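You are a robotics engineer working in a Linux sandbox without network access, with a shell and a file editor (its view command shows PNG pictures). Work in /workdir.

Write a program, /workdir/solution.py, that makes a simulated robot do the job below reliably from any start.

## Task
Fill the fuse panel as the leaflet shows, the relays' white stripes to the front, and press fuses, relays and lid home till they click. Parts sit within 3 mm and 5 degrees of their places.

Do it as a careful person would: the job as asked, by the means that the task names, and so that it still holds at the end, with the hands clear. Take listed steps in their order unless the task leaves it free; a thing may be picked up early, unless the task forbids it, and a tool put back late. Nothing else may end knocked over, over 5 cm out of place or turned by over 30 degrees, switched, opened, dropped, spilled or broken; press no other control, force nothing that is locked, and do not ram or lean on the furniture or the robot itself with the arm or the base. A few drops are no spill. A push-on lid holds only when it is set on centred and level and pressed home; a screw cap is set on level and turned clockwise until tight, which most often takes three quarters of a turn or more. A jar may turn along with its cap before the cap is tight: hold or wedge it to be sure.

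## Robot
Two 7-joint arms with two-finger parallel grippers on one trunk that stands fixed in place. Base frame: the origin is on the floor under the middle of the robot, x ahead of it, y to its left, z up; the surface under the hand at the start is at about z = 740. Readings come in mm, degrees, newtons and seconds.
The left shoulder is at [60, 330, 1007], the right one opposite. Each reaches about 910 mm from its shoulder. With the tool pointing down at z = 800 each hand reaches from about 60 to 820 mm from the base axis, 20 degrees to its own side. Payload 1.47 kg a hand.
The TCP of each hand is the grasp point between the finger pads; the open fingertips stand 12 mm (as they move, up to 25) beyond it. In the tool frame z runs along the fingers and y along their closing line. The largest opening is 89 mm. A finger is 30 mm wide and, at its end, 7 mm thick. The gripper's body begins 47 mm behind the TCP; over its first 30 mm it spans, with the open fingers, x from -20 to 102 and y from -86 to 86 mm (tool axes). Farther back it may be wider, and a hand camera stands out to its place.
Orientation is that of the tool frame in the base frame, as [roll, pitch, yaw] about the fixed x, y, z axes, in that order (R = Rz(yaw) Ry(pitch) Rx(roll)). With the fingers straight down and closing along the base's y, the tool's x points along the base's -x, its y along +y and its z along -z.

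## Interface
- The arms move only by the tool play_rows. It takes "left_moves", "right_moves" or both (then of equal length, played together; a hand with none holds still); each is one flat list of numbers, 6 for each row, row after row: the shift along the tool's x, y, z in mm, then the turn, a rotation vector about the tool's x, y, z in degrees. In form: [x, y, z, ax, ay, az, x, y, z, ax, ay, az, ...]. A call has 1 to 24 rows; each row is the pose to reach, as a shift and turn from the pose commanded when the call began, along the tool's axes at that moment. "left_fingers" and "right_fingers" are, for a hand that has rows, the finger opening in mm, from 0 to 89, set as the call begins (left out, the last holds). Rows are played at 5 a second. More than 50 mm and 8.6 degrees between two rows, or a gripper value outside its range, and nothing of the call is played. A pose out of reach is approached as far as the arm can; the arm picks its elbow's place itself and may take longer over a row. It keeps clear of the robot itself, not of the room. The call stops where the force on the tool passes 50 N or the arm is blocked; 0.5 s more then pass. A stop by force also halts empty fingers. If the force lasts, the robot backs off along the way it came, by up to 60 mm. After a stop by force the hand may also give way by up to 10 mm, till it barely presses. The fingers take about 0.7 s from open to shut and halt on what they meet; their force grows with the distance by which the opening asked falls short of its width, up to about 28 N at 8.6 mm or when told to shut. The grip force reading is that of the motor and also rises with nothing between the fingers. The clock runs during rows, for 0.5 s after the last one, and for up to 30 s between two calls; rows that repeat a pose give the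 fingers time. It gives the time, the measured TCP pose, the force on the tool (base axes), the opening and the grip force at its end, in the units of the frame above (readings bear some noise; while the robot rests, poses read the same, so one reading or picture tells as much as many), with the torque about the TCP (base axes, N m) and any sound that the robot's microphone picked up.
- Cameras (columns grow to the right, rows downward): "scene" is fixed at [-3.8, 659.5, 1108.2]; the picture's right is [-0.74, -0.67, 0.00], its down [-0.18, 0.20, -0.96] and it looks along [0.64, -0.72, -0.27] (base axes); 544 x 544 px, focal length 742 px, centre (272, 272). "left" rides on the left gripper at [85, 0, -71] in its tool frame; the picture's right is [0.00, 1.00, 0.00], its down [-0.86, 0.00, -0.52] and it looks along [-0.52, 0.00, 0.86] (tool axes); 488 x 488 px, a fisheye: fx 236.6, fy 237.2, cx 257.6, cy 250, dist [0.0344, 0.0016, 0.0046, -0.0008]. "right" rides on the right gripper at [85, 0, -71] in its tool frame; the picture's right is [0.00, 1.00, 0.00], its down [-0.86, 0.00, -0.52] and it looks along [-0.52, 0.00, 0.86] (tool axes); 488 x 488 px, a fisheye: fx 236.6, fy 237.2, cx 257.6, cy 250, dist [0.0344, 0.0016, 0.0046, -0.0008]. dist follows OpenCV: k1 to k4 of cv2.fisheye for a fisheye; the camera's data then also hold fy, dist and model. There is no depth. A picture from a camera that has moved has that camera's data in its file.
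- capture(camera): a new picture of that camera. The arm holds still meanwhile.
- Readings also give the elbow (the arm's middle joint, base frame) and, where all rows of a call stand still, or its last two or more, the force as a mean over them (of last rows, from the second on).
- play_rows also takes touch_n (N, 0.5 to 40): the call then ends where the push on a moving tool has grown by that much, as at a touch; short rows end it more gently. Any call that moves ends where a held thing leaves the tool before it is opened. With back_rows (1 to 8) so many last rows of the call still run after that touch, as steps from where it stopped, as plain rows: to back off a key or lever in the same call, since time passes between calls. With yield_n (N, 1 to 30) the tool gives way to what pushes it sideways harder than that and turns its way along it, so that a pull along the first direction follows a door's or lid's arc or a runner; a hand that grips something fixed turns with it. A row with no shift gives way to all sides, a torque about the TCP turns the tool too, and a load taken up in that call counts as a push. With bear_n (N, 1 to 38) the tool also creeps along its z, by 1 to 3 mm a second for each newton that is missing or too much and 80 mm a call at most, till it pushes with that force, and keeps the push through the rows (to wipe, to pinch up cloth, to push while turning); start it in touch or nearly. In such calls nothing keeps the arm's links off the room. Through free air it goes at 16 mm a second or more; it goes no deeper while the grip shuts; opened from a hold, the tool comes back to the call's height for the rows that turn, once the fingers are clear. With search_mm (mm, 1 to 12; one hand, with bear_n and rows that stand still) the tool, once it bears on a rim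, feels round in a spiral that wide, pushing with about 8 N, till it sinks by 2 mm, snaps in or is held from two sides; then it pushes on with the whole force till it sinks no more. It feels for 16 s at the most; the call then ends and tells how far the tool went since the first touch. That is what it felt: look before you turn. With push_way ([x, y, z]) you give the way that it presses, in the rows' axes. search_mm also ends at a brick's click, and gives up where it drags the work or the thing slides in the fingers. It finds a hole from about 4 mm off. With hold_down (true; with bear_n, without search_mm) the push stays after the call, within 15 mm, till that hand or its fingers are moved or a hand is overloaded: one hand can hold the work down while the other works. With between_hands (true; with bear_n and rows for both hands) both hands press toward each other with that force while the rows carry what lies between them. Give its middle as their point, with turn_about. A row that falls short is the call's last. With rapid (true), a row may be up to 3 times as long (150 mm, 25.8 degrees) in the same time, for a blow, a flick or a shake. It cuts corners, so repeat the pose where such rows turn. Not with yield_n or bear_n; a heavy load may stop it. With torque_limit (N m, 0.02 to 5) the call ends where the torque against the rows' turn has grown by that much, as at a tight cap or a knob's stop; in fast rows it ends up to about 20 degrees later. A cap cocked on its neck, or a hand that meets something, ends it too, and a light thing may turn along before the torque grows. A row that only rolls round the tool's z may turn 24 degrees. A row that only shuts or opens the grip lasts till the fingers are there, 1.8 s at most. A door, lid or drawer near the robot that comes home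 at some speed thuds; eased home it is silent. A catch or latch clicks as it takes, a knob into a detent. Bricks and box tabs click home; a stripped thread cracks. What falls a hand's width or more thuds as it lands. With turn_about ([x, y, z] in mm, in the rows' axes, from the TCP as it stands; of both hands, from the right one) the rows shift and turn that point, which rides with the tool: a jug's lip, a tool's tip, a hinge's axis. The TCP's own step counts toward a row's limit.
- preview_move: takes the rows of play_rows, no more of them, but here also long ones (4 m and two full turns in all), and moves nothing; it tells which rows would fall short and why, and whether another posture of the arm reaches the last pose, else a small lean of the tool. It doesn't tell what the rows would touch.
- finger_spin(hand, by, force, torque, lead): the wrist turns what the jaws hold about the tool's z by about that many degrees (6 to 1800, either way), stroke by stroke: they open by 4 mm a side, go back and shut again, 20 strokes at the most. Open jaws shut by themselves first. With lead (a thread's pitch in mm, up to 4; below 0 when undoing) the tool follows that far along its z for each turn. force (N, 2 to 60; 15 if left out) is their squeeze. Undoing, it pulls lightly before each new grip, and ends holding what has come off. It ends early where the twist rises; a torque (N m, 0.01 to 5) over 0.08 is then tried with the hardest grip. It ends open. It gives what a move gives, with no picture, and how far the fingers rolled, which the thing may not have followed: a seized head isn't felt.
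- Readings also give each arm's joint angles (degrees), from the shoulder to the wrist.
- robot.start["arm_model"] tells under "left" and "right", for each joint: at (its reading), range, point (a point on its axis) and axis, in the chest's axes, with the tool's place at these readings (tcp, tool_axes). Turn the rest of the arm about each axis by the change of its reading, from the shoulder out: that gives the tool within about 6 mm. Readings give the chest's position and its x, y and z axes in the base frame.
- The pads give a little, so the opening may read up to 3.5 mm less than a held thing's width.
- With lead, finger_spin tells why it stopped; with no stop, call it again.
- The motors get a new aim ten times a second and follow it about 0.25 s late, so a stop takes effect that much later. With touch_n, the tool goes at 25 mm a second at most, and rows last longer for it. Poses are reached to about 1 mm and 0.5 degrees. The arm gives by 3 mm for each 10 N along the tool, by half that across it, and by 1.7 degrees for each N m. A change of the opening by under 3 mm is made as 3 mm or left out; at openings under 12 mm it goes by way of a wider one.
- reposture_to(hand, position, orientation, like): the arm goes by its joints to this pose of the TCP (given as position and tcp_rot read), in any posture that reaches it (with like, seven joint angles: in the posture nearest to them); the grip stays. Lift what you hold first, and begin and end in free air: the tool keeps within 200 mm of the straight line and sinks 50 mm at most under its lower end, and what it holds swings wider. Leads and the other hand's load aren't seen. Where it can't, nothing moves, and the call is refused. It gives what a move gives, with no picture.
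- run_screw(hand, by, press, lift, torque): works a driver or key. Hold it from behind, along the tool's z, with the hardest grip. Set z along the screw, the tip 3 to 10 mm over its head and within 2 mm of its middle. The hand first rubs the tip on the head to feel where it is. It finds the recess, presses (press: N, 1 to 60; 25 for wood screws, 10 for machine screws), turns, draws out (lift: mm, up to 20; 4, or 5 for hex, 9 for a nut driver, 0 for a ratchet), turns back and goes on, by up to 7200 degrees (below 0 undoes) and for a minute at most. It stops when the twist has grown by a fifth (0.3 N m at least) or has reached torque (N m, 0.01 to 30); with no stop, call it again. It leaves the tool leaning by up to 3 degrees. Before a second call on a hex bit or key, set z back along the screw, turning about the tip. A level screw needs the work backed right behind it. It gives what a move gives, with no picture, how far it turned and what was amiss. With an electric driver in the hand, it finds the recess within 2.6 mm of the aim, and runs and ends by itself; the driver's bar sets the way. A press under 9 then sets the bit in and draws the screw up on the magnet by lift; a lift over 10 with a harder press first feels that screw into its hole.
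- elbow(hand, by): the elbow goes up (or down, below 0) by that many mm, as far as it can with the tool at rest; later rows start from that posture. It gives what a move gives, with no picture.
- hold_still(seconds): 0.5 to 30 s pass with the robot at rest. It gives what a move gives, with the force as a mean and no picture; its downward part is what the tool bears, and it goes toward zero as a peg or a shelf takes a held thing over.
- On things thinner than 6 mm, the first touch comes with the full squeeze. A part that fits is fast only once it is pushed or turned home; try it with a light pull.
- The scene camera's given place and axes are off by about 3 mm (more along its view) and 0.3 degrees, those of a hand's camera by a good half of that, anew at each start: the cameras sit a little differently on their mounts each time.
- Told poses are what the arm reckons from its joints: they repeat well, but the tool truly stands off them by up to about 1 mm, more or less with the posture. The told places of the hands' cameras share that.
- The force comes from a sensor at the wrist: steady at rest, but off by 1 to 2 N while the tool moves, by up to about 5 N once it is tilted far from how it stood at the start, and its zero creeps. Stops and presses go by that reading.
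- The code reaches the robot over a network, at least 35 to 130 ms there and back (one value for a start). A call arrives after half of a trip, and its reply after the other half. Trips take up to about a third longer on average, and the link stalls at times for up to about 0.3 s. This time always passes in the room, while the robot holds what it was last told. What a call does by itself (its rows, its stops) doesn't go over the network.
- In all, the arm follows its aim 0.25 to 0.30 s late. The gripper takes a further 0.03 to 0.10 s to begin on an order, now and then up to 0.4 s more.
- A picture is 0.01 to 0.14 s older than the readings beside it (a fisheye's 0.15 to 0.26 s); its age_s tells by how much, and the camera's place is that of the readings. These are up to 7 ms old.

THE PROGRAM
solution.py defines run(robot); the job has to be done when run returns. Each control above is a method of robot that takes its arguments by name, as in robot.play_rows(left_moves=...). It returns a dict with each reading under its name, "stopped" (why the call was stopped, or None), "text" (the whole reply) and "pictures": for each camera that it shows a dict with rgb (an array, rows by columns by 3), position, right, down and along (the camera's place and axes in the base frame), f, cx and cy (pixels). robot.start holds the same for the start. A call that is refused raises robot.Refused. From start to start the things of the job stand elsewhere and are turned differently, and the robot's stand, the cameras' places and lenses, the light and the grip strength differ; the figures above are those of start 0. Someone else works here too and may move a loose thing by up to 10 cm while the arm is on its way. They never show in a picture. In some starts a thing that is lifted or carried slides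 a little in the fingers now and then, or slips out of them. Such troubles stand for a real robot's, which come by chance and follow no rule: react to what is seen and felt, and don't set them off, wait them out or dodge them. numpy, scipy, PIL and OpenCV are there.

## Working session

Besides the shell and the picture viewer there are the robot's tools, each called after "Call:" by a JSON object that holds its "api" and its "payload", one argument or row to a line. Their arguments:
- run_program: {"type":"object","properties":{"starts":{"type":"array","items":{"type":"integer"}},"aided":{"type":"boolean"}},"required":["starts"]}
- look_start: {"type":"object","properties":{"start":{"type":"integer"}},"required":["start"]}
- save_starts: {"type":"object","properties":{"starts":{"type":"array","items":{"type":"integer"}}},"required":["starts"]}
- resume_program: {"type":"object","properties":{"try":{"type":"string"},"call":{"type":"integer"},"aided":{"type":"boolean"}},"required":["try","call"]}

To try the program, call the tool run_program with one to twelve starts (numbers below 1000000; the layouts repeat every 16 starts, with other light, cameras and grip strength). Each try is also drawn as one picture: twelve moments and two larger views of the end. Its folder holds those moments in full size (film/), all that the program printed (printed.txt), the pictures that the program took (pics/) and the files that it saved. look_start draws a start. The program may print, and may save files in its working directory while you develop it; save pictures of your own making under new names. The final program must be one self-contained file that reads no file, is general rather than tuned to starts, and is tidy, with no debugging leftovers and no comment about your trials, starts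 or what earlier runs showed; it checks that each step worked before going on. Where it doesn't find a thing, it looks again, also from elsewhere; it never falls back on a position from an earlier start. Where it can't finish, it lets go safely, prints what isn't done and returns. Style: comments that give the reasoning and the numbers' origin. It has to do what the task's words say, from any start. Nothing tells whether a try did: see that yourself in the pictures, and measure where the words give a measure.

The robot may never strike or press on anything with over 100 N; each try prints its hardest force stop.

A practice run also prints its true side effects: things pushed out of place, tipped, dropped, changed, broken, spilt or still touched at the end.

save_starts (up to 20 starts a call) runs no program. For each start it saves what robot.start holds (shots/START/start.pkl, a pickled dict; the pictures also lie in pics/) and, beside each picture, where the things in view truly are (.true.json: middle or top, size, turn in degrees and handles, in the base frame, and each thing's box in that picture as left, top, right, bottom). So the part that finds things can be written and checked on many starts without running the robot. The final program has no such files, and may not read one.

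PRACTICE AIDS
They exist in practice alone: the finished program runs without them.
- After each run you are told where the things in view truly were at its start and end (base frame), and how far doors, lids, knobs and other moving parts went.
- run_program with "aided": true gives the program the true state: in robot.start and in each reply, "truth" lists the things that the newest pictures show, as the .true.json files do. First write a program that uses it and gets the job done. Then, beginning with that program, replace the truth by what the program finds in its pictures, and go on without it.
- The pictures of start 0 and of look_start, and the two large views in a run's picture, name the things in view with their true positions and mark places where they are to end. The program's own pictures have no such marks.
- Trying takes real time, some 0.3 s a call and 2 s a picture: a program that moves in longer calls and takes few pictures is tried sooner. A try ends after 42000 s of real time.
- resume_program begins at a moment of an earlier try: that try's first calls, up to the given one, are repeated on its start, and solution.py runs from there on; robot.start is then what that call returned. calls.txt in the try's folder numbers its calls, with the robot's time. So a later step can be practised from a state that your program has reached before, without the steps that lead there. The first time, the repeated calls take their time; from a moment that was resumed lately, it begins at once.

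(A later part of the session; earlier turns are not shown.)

View /workdir/view/m.png

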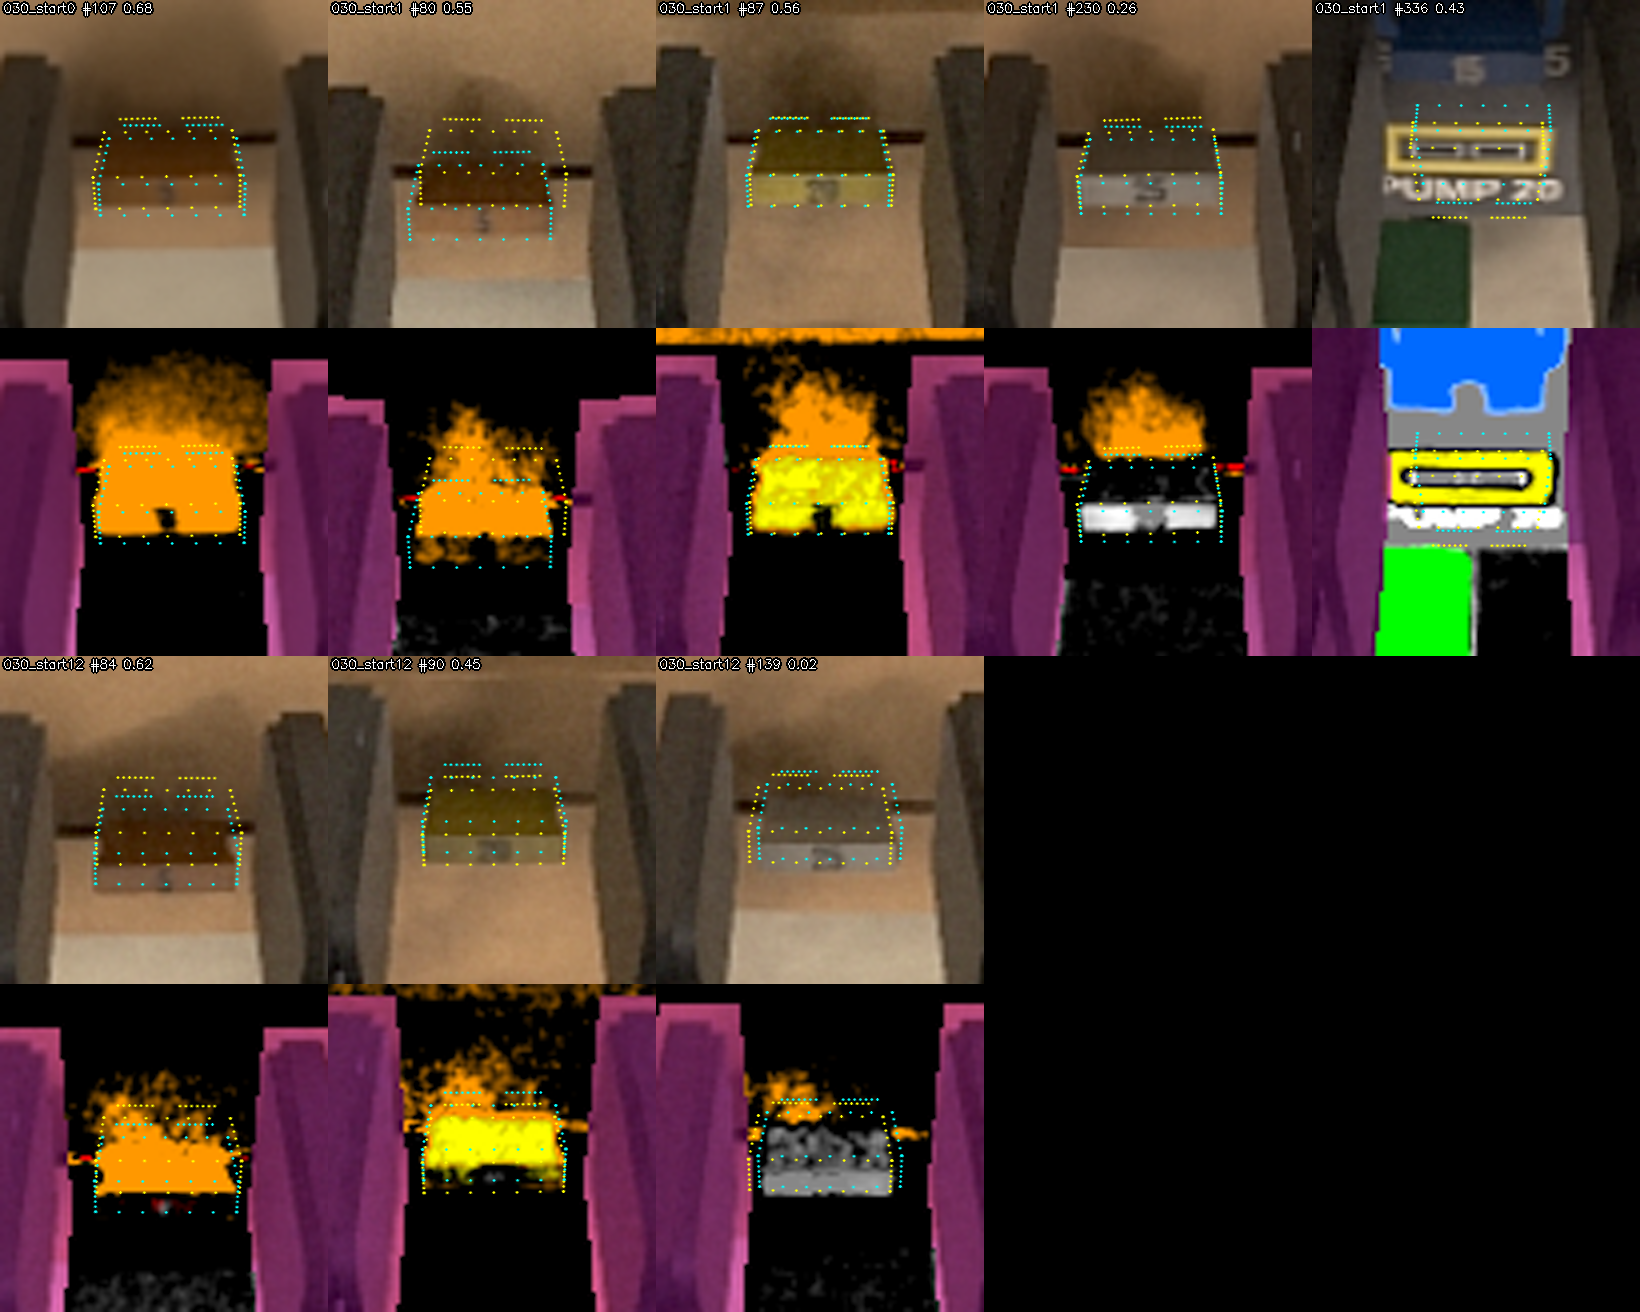

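```bash
cd /workdir && ls && wc -l src/*.py dev/*.py tools/*.py && cat mk.sh && cat src/10_geometry.py src/20_picture.py
```

```text
dev
mk.sh
pics
runs
shots
solution.py
src
start0
tools
view
    84 src/10_geometry.py
    86 src/20_picture.py
   115 src/30_panel.py
    57 src/40_colour.py
   149 src/42_shape.py
   179 src/44_find.py
    41 src/48_grips.py
   203 src/50_hand.py
   495 src/60_job.py
    57 dev/base.py
    26 dev/cam.py
    10 dev/e1.py
    13 dev/e10.py
    16 dev/e11.py
    56 dev/e12.py
    20 dev/e2.py
    13 dev/e3.py
    18 dev/e4.py
    12 dev/e5.py
    18 dev/e6.py
    18 dev/e7.py
    29 dev/e8.py
    30 dev/e9.py
    28 dev/guard.py
    72 dev/main.py
    56 dev/panel0.py
    37 tools/col.py
    10 tools/col2.py
     8 tools/lf.py
    31 tools/meas_panel.py
    13 tools/sheet.py
    23 tools/t.py
    48 tools/u.py
     4 tools/v1.py
    15 tools/v10.py
    13 tools/v2.py
    14 tools/v3.py
    25 tools/v4.py
     4 tools/v5.py
    11 tools/v6.py
    16 tools/v7.py
    10 tools/v8.py
     9 tools/v9.py
    13 tools/v_ex.py
    23 tools/v_measure.py
    13 tools/v_pick.py
  2241 total
#!/bin/bash
# usage: mk.sh dev/file.py  -> solution.py = src + guard + file
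cat src/*.py dev/guard.py "$1" > solution.py
from collections import namedtuple

import cv2
import numpy as np
from scipy.optimize import least_squares
from scipy.spatial.transform import Rotation

UP = np.array([0.0, 0.0, 1.0])
TABLE_Z = 740.0
CLEAR_Z = 810.0      # the lid's handle and a seated relay, the tallest things, end at 804


class Trouble(Exception):
    """A step did not work out; the message tells what was seen or felt."""


class NotFound(Trouble):
    """A trouble that another attempt would not mend."""


# ------------------------------------------------------------------ geometry

def turn(vector):
    """Rotation matrix of a rotation vector in degrees."""
    return Rotation.from_rotvec(np.asarray(vector, float), degrees=True).as_matrix()


def turn_vector(matrix):
    return Rotation.from_matrix(matrix).as_rotvec(degrees=True)


def spin(degrees):
    return turn(UP * degrees)


def heading(vector):
    return np.degrees(np.arctan2(vector[1], vector[0]))


def level(degrees):
    """Level unit vector with this heading."""
    return spin(degrees)[:, 0]


def wrap(degrees, period=360.0):
    return (degrees + period / 2) % period - period / 2


def unit(vector):
    return vector / np.maximum(np.linalg.norm(vector, axis=-1, keepdims=True), 1e-9)


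class Pose:
    """A frame: place p and axes R (as columns). A * B is B, given in A, in A's parent."""

    def __init__(self, p, R=np.eye(3)):
        self.p, self.R = np.array(p, float), np.array(R, float)

    def __mul__(self, other):
        return Pose(self.at(other.p), self.R @ other.R)

    def at(self, points):
        return np.asarray(points, float) @ self.R.T + self.p

    def inverse(self):
        return Pose(-self.R.T @ self.p, self.R.T)

    def moved(self, shift, rotation=(0, 0, 0)):
        """Shifted, and turned about its own origin, both along the parent's axes."""
        return Pose(self.p + shift, turn(rotation) @ self.R)

    @property
    def yaw(self):
        return heading(self.R[:, 0])


def tool_axes(towards, lean):
    """Fingers down, leaning to point towards a heading; the camera is on that side."""
    return spin(towards) @ turn([0, -lean, 0]) @ np.diag([1.0, -1.0, -1.0])



def lean_of(axes):
    return np.degrees(np.arctan2(axes[2, 0], -axes[2, 2]))

# ------------------------------------------------------------------ pictures

def finger_length(opening):
    """How far the fingertips stand beyond the TCP: they swing on links 55 mm long."""
    return np.sqrt(55 ** 2 - (opening / 2 - 8.9) ** 2) - 30


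class Picture:
    """A hand camera's picture. Its pose has the axes right, down and along."""

    def __init__(self, data, tool, opening, mount):
        self.rgb = data["rgb"].astype(np.float32)
        self.focal = np.array([data["f"], data["fy"]])
        self.centre = np.array([data["cx"], data["cy"]])
        self.dist = data["dist"]
        self.tool = tool
        axes = np.column_stack([data["right"], data["down"], data["along"]])
        self.told = Pose(data["position"], Rotation.from_matrix(axes).as_matrix())
        self.remount(mount)
        self.colours = self.bare = None          # see relate_to_table

        # Clear is 1 inside the lens's circle, but 0 on the fingers and below their knuckles.
        self.clear = np.zeros(self.rgb.shape[:2], np.float32)
        cv2.circle(self.clear, tuple(map(int, self.centre)), int(1.02 * self.focal[0]), 1, -1)
        self.clear[int(self.centre[1] + .52 * self.focal[1]):] = 0
        for side in (-1, 1):
            for thick, short in ((9, -1), (17, 16), (30, 40)):
                self.hide(tool.at([(x, side * (opening / 2 + y), z)
                                   for x in (-16, 16) for y in (-.6, thick)
                                   for z in (finger_length(opening) - short, -40)]))

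    def hide(self, corners):
        """Mark what lies behind a convex thing as telling nothing."""
        pixels = self.project(corners).round().astype(np.int32)
        cv2.fillConvexPoly(self.clear, cv2.convexHull(pixels), 0)

    def remount(self, mount):
        """Correct the told pose by the mount's error (shift and turn in tool axes)."""
        self.pose = self.told.moved(self.tool.R @ mount[:3], self.tool.R @ mount[3:])

    def _stretch(self, angle):
        k, square = self.dist, angle * angle
        return 1 + square * (k[0] + square * (k[1] + square * (k[2] + square * k[3])))

    def project(self, points):
        local = (np.asarray(points, float) - self.pose.p) @ self.pose.R
        radius = np.maximum(np.hypot(local[..., 0], local[..., 1]), 1e-9)
        angle = np.minimum(np.arctan2(radius, local[..., 2]), 1.5)
        scale = angle * self._stretch(angle) / radius
        return self.centre + self.focal * local[..., :2] * scale[..., None]

    def rays(self, pixels):
        flat = (np.asarray(pixels, float) - self.centre) / self.focal
        angle = bent = np.maximum(np.linalg.norm(flat, axis=-1, keepdims=True), 1e-9)
        for _ in range(6):
            angle = bent / self._stretch(angle)
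        local = np.concatenate([flat * np.sin(angle) / bent, np.cos(angle)], -1)
        return local @ self.pose.R.T

    def at_height(self, pixels, z):
        rays = self.rays(pixels)
        return self.pose.p + rays * (z - self.pose.p[2]) / np.minimum(rays[..., 2:], -1e-3)

    def sample(self, pixels, image=None):
        """Values of the picture (or of an image like it) at fractional pixels."""
        image, how = (self.rgb, cv2.INTER_CUBIC) if image is None else (image, cv2.INTER_LINEAR)
        flat = pixels.reshape(-1, 2).astype(np.float32)
        count = len(flat)
        table = np.vstack([flat, np.zeros((256 - count % 256, 2), np.float32)]).reshape(-1, 256, 2)
        values = cv2.remap(image, table, None, how)
        values = values.reshape((-1,) + image.shape[2:])[:count]
        return values.reshape(pixels.shape[:-1] + image.shape[2:])

    def plan(self, frame, width, depth, pitch, image=None):
        """The xy plane of a frame as seen from above: x to the right, y up."""
        return self.sample(self.project(frame.at(grid(width, depth, pitch))), image)


def grid(width, depth, pitch):
    """Points of a centred plan, row by row from its back to its front."""
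    columns, rows = int(width / pitch), int(depth / pitch)
    x, y = np.meshgrid((np.arange(columns) - (columns - 1) / 2) * pitch,
                       ((rows - 1) / 2 - np.arange(rows)) * pitch)
    return np.dstack([x, y, np.zeros_like(x)])
```

```bash
cd /workdir && cat src/30_panel.py src/40_colour.py src/42_shape.py
```

```text
# ------------------------------------------------------------------ the panel
# Panel and parts have x to the right, y to the back and z up. The panel's origin is
# the middle of its top. All sizes were measured in rectified close-up pictures.

PANEL_Z = 776.0
LEAFLET_BEHIND = 140.0     # from this far behind the panel's middle, the leaflet leans back

# The leaflet's steps 2 to 5, in its order: kind, colour, and the socket's x and y.
LEAFLET = (
    [("relay", colour, x, 30.3) for colour, x in (("grey", -66), ("black", 0), ("green", 66))]
    + [("maxi", "green", 75, -11.5), ("maxi", "blue", 75, -38.5)]
    + [("blade", colour, x, y)
       for y, colours in ((-11.5, ("red", "orange", "yellow", "blue")),
                          (-38.5, ("blue", "white", "red", "yellow")))
       for x, colour in zip((-83, -49, -15, 19), colours)])

# The frame printed round a socket: half width, half depth, and the line's thickness.
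# It is white round a relay and has the fuse's colour round a fuse.
FRAMES = {"blade": (11.45, 3.9, 2.2), "maxi": (16.65, 5.9, 2.4), "relay": (16.3, 16.2, 1.3)}
INKS = {"red": (200, 50, 45), "orange": (230, 140, 50), "yellow": (235, 205, 50),
        "blue": (55, 100, 190), "green": (50, 160, 70), "white": (235, 235, 235)}
# Mixes of R, G and B in which a frame stands out but the white text beside it doesn't.
INK_MIXES = {"red": (1, -.7, -.3), "orange": (.8, 0, -1), "yellow": (.3, .5, -1),
             "blue": (-.8, 0, 1), "green": (-.8, 1, -.2), "white": (.3, .4, .3)}


def search_panel(picture):
    """Match a drawing of the panel's top against the table; gives a score and a pose."""
    def features(rgb):
        red, green, blue = np.moveaxis(rgb, -1, 0)
        mixed = np.dstack([red - green, .35 * (red + green) - .7 * blue, .1 * (red + green + blue)])
        return cv2.GaussianBlur(mixed, (0, 0), 1)

    x, y, _ = np.moveaxis(grid(208, 108, .5), -1, 0)
    drawing = np.full(x.shape + (3,), 50, np.float32)
    for kind, colour, sx, sy in LEAFLET:
        width, depth, line = FRAMES[kind]
        on_frame = abs(np.maximum(abs(x - sx) - width, abs(y - sy) - depth)) < line / 2
        drawing[on_frame] = INKS["white" if kind == "relay" else colour]
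        if kind != "relay":                      # the caption, as a grey bar
            drawing[(abs(x - sx) < 13) & (abs(y - sy + depth + 5) < 2.2)] = 140
    drawing = features(cv2.resize(drawing, None, fx=.25, fy=.25, interpolation=cv2.INTER_AREA))

    found = []
    for yaw in range(-130, -49, 4):              # its front faces the robot, more or less
        area = Pose([650, -60, PANEL_Z], spin(yaw))
        match = cv2.matchTemplate(features(picture.plan(area, 900, 560, 2)), drawing,
                                  cv2.TM_CCOEFF_NORMED)
        _, score, _, spot = cv2.minMaxLoc(match)
        shift = (np.array(spot) - (np.array(match.shape[::-1]) - 1) / 2) * [2, -2]
        found.append((score, area * Pose([*shift, 0])))
    return max(found, key=lambda entry: entry[0])


def frame_pieces():
    """Short pieces of the printed frames: middles, normals, colour mixes, thicknesses."""
    pieces = []
    for kind, colour, x, y in LEAFLET:
        width, depth, line = FRAMES[kind]
        mix = INK_MIXES["white" if kind == "relay" else colour]
        for side in range(4):
            normal, along = level(90 * side), level(90 * side + 90)
            out, half = (depth, width) if side % 2 else (width, depth)
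            count = max(1, int(half // 4))
            for offset in 6 * (np.arange(count) - (count - 1) / 2):
                pieces.append(([x, y, 0] + out * normal + offset * along, normal, mix, line))
    return [np.array(column) for column in zip(*pieces)]


def fit_panel(picture, pose):
    """The panel's pose as this picture has it, from a guess good to 4 mm; or None.

    The middle of a printed line is not shifted by blur, so the fit is good to about
    a tenth of a pixel. Hidden pieces show no line and drop out.
    """
    middles, normals, mixes, lines = frame_pieces()
    along, index = np.cross(UP, normals), np.arange(len(middles))
    taps = np.linspace(-2.4, 2.4, 25) / (lines[:, None] / 2)
    ridge = (1 - taps ** 2) * np.exp(-taps ** 2 / 2)
    ridge = unit(ridge - ridge.mean(1, keepdims=True))
    for reach in (5, 2, 1.2):
        across = np.arange(-reach - 2.4, reach + 2.41, .2)
        points = (middles[:, None, None] + across[:, None, None] * normals[:, None, None]
                  + np.linspace(-2, 2, 5)[:, None] * along[:, None, None])
        profiles = np.einsum("ntsc,nc->nt", picture.sample(picture.project(pose.at(points))), mixes)
        windows = np.lib.stride_tricks.sliding_window_view(profiles / 5, 25, 1)
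        response = np.einsum("ntk,nk->nt", windows, ridge)
        best, fraction, peaked = peaks(response)
        strength = response[index, best]
        good = peaked & (strength > 25) & (strength > .7 * 5 * windows[index, best].std(1))
        if good.sum() < 25:
            return None
        seen = (middles + (across[12 + best] + .2 * fraction)[:, None] * normals)[good]
        pixels = picture.project(pose.at(seen))
        way = unit(picture.project(pose.at(seen + along[good])) - pixels)[:, ::-1] * [-1, 1]

        def misfit(change):
            tried = pose.moved(change[:3], change[3:])
            off = ((picture.project(tried.at(middles[good])) - pixels) * way).sum(1)
            return np.append(off, 10 * tried.R[:2, 2])      # the panel lies about level

        fit = least_squares(misfit, np.zeros(6), loss="cauchy", f_scale=.15 * reach)
        pose = pose.moved(fit.x[:3], fit.x[3:])
    return pose if (abs(fit.fun) < .3).sum() >= 22 else None


def peaks(curves):
    """For each row: its highest index, the fraction beyond it, and whether it is a peak."""
    index = np.arange(len(curves))
    best = np.clip(curves.argmax(1), 1, curves.shape[1] - 2)
    before, top, after = (curves[index, best + step] for step in (-1, 0, 1))
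    fraction = np.clip((before - after) / np.minimum(2 * (before + after) - 4 * top, -1e-6), -1, 1)
    return best, fraction, (top >= before) & (top >= after)



# ------------------------------------------------------------------ colours
# Colours are taken as log(R/G), log(B/G) and log(G), less those of the table in the same
# picture. That takes out the light, the camera's cast and its exposure.

NEUTRAL = np.array([-.07, .14])            # where white, grey and black plastic lie
# Hue about the neutral point and its tolerance (degrees); least saturation. The table has
# a saturation of 0.16 and the holders' wood 0.36, both at the hue of orange.
HUES = {"red": (0, 30, .25), "blue": (122, 42, .17), "green": (-147, 38, .2),
        "yellow": (-90, 13, .45), "orange": (-63, 13, .57)}


def ramp(value, zero, one):
    return np.clip((value - zero) / (one - zero), 0, 1)


def log_colours(rgb):
    red, green, blue = np.moveaxis(np.log(np.maximum(rgb, 0) + 6), -1, 0)
    return np.stack([red - green, blue - green, green], -1)


def relate_to_table(picture, known):
    """Give a picture its colours and its bare table; returns the table's own colour.

    That is the median of what lies in the table's place and is like the known colour, if any.
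    """
    colours = log_colours(cv2.GaussianBlur(picture.rgb, (0, 0), .6))
    pixels = picture.project(Pose([580, 0, TABLE_Z], spin(-90)).at(grid(1200, 440, 8)))
    seen = picture.sample(pixels, colours)[picture.sample(pixels, picture.clear) > .99]
    if known is not None:
        seen = seen[(abs(seen - known) < [.06, .08, .6]).all(1)]
    table = np.median(seen, 0) if len(seen) > 50 else known
    picture.colours = (colours - table).astype(np.float32)
    bare = (abs(picture.colours - [0, -.01, 0]) < [.07, .08, .6]).all(-1)
    picture.bare = cv2.medianBlur(bare.astype(np.float32), 3) * picture.clear
    return table


def likeness(picture, colour):
    """For each pixel, from 0 to 1, how like a part of this colour it is; NaN on the gripper."""
    tint = picture.colours[..., :2] - NEUTRAL
    light = picture.colours[..., 2]
    saturation = np.linalg.norm(tint, axis=-1)
    if colour in HUES:
        hue, tolerance, least = HUES[colour]
        off = abs(wrap(np.degrees(np.arctan2(tint[..., 1], tint[..., 0])) - hue))
        like = (ramp(saturation, least - .08, least + .08)
                * ramp(off, 1.25 * tolerance, .75 * tolerance))
    else:
        # The table's coolness is -0.21, its shadows' less; a grey side's -0.15, a top's 0.
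        coolness, plain = tint[..., 1] - tint[..., 0], ramp(saturation, .32, .22)
        if colour == "white":
            like = plain * ramp(coolness, -.18, -.1) * ramp(light, -.4, -.1)
        else:
            like = plain * np.maximum(ramp(coolness, -.2, -.12), ramp(light, -.7, -1))
    return np.where(picture.clear > .5, like, np.nan).astype(np.float32)


# ------------------------------------------------------------------ shapes

class Shape:
    """A part's body as a tapering block, with its origin in the middle of its underside.

    foot and top are (width, depth); pins is the length of what sticks out below.
    marks are further straight edges, each as its two ends.
    """

    def __init__(self, foot, top, height, pins, marks=()):
        self.width, self.depth = top
        self.height, self.pins = height, pins
        self.middle = UP * height / 2
        corners = np.array([[x * width / 2, y * depth / 2, z]
                            for (width, depth), z in ((foot, 0), (top, height))
                            for x, y in ((-1, -1), (1, -1), (1, 1), (-1, 1))])
        self.corners = corners
        # Points on each face, off its middle and its rim, where no lettering is.
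        quads = corners[[[i, (i + 1) % 4, (i + 1) % 4 + 4, i + 4] for i in range(4)] + [[0, 1, 2, 3], [4, 5, 6, 7]]]
        self.patches = .6 * quads + .4 * quads.mean(1, keepdims=True)
        sides = [np.cross(corners[(i + 1) % 4] - corners[i], corners[i + 4] - corners[i])
                 for i in range(4)]
        self.normals = unit(np.array(sides + [-UP, UP]))
        self.offsets = (self.normals * corners[[0, 1, 2, 3, 0, 4]]).sum(1)
        ends, faces = [], []
        for i in range(4):
            after, before = (i + 1) % 4, (i - 1) % 4
            ends += [corners[[i, after]], corners[[i + 4, after + 4]], corners[[i, i + 4]]]
            faces += [(i, 4), (i, 5), (i, before)]
        self.faces = np.array(faces)             # the two that meet in each of the 12 edges
        self.ends = np.array(ends + list(marks), float)

    def outline_score(self, places, axes, picture, like, reach):
        """For many poses: likeness just inside the outline less that just outside it."""
        eye = np.einsum("nij,ni->nj", axes, picture.pose.p - places)
        middles, spans = self.ends[:12].mean(1), self.ends[:12, 1] - self.ends[:12, 0]
        facing = (eye @ self.normals.T > self.offsets)[:, self.faces]
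        across = np.cross(spans, unit(eye[:, None] - middles))
        length = np.linalg.norm(across, axis=-1) * (facing[..., 0] ^ facing[..., 1])
        outward = unit(across) * np.sign((across * self.normals[self.faces].sum(1)).sum(-1))[..., None]
        on_edge = middles[:, None] + np.linspace(-.39, .39, 4)[:, None] * spans[:, None]
        points = on_edge[:, :, None] + outward[:, :, None, None] * np.array([[-reach], [reach]])
        points = points.reshape(len(places), -1, 3) @ axes.swapaxes(1, 2) + places[:, None]
        values = picture.sample(picture.project(points), like).reshape(-1, 12, 4, 2)
        step = values[..., 0] - values[..., 1]
        weight = length[..., None] * np.isfinite(step)
        # What the gripper hides counts a quarter, as no evidence.
        total = .75 * weight.sum((1, 2)) + length.sum(1)
        return (weight * np.nan_to_num(step)).sum((1, 2)) / total

    def shows(self, points, eye):
        """Whether the lines from these points to the eye miss the body."""
        rate = unit(eye - points) @ self.normals.T
        meet = (self.offsets - .15 - points @ self.normals.T) / np.where(rate == 0, 1e-9, rate)
        enters = np.where(rate < 0, meet, 0).max(-1)
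        return enters > np.where(rate >= 0, meet, np.inf).min(-1)


def blade_tips(middle, width, length):
    return [[(side * middle + end * width / 2, 0, -length) for end in (-1, 1)] for side in (-1, 1)]


STRIPE = [(-11.3, -12, 26.2), (11.3, -12, 26.2), (11.3, -8, 26.2), (-11.3, -8, 26.2)]
SHAPES = {
    "relay": Shape((27.4, 27.4), (27.4, 27.4), 26.2, 11.5,
                   [(STRIPE[i - 1], STRIPE[i]) for i in range(4)]),
    "maxi": Shape((28.2, 6.2), (29.2, 8.9), 21.5, 12.6, blade_tips(8, 8.2, 12.6)),
    "blade": Shape((18.1, 3.5), (19.1, 5.1), 12.3, 6.5, blade_tips(4.65, 5.2, 6.5)),
    "lid": Shape((217, 119), (217, 119), 45, 0)}


def search(shape, pictures, colour, guess, spread, axes=np.eye(3), count=400):
    """The pose near a guess whose outline fits the colour best, and its score (up to 1).

    spread is the guess's uncertainty: shifts along these axes (mm) and turns of the body
    about them (degrees). Each round draws poses round the best tenth of the last.
    """
    spread, middle = np.array(spread, float), guess.at(shape.middle)
    likes = []
    for picture in pictures:
        # Fill in lettering and stripe, which are up to a fifth of the body wide.
        size = int(shape.depth / 5 * picture.focal[0] / np.linalg.norm(middle - picture.pose.p))
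        like = likeness(picture, colour)
        filled = cv2.morphologyEx(np.nan_to_num(like), cv2.MORPH_CLOSE, np.ones((size | 1, size | 1)))
        likes.append(np.maximum(like, filled))
    random = np.random.default_rng(0)
    best = random.normal(size=(count, 6)) * spread
    drawn = best
    for reach in np.geomspace(min(.4 * shape.depth, 10), .9, 8):
        turns = turn(drawn[:, 3:] @ axes.T) @ guess.R
        places = middle + drawn[:, :3] @ axes.T - turns @ shape.middle
        scores = np.mean([shape.outline_score(places, turns, picture, like, reach)
                          for picture, like in zip(pictures, likes)], 0)
        order = np.argsort(.01 * ((drawn / (spread + 1e-6)) ** 2).sum(1) - scores)
        best = drawn[order[:count // 12]]
        drawn = best[random.integers(len(best) // 2, size=count // 2)]
        drawn += random.normal(size=drawn.shape) * np.minimum(.6 * best.std(0) + .03 * spread, spread)
        drawn[0] = best[0]
    return Pose(places[order[0]], turns[order[0]]), scores[order[0]]


def refine(shape, pictures, pose, prior, spread, axes=np.eye(3)):
    """Fit the shape's edges to the pictures' own, to a fraction of a pixel.

    The fit is drawn towards a prior pose that is good to spread (as in search).
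    """
    spread = np.maximum(spread, 1e-3)
    spans = shape.ends[:, 1] - shape.ends[:, 0]
    # Each edge counts as two halves, so that its direction tells too.
    middles = np.concatenate([shape.ends.mean(1) + end * spans for end in (-.21, .21)])
    spans = np.concatenate([spans, spans]) * .18
    offsets = np.arange(-3.2, 3.21, .2)
    slope = np.linspace(-1, 1, 9)

    def posed(x):
        turned = turn(axes @ (x[3:] * spread[3:])) @ prior.R
        return Pose(prior.at(shape.middle) + axes @ (x[:3] * spread[:3]) - turned @ shape.middle, turned)

    x = np.append((pose.at(shape.middle) - prior.at(shape.middle)) @ axes,
                  turn_vector(pose.R @ prior.R.T) @ axes) / spread
    for _ in range(2):
        seen = []
        for picture in pictures:
            pixels = picture.project(pose.at(middles[:, None] + np.linspace(-1, 1, 5)[:, None] * spans[:, None]))
            along = pixels[:, -1] - pixels[:, 0]
            normals = unit(along)[:, ::-1] * [-1, 1]
            profiles = picture.sample(pixels[:, None] + offsets[:, None, None] * normals[:, None, None]).mean(2)
            windows = np.lib.stride_tricks.sliding_window_view(profiles, len(slope), 1)
            contrast = np.linalg.norm(windows @ slope, axis=-1)
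            best, fraction, peaked = peaks(contrast)
            found = pixels[:, 2] + (offsets[4 + best] + .2 * fraction)[:, None] * normals
            strength = contrast.max(1) / (profiles.mean((1, 2)) + 20)
            good = (peaked & shape.shows(middles, pose.inverse().at(picture.pose.p))
                    & (picture.sample(pixels[:, 2], picture.clear) > .5))
            # A long and strong edge is good to 0.3 pixels.
            weight = good * ramp(strength, .15, .8) * ramp(np.linalg.norm(along, axis=1), 0, 8) / .3
            seen.append((picture, found, normals * weight[:, None]))

        def misfit(x):
            points = posed(x).at(middles)
            edges = np.concatenate([((picture.project(points) - found) * normals).sum(1)
                                    for picture, found, normals in seen])
            return np.append(x, np.sign(edges) * 1.5 * np.sqrt(np.log1p((edges / 1.5) ** 2)))

        x = least_squares(misfit, x, max_nfev=15).x
        pose = posed(x)
    return pose
```

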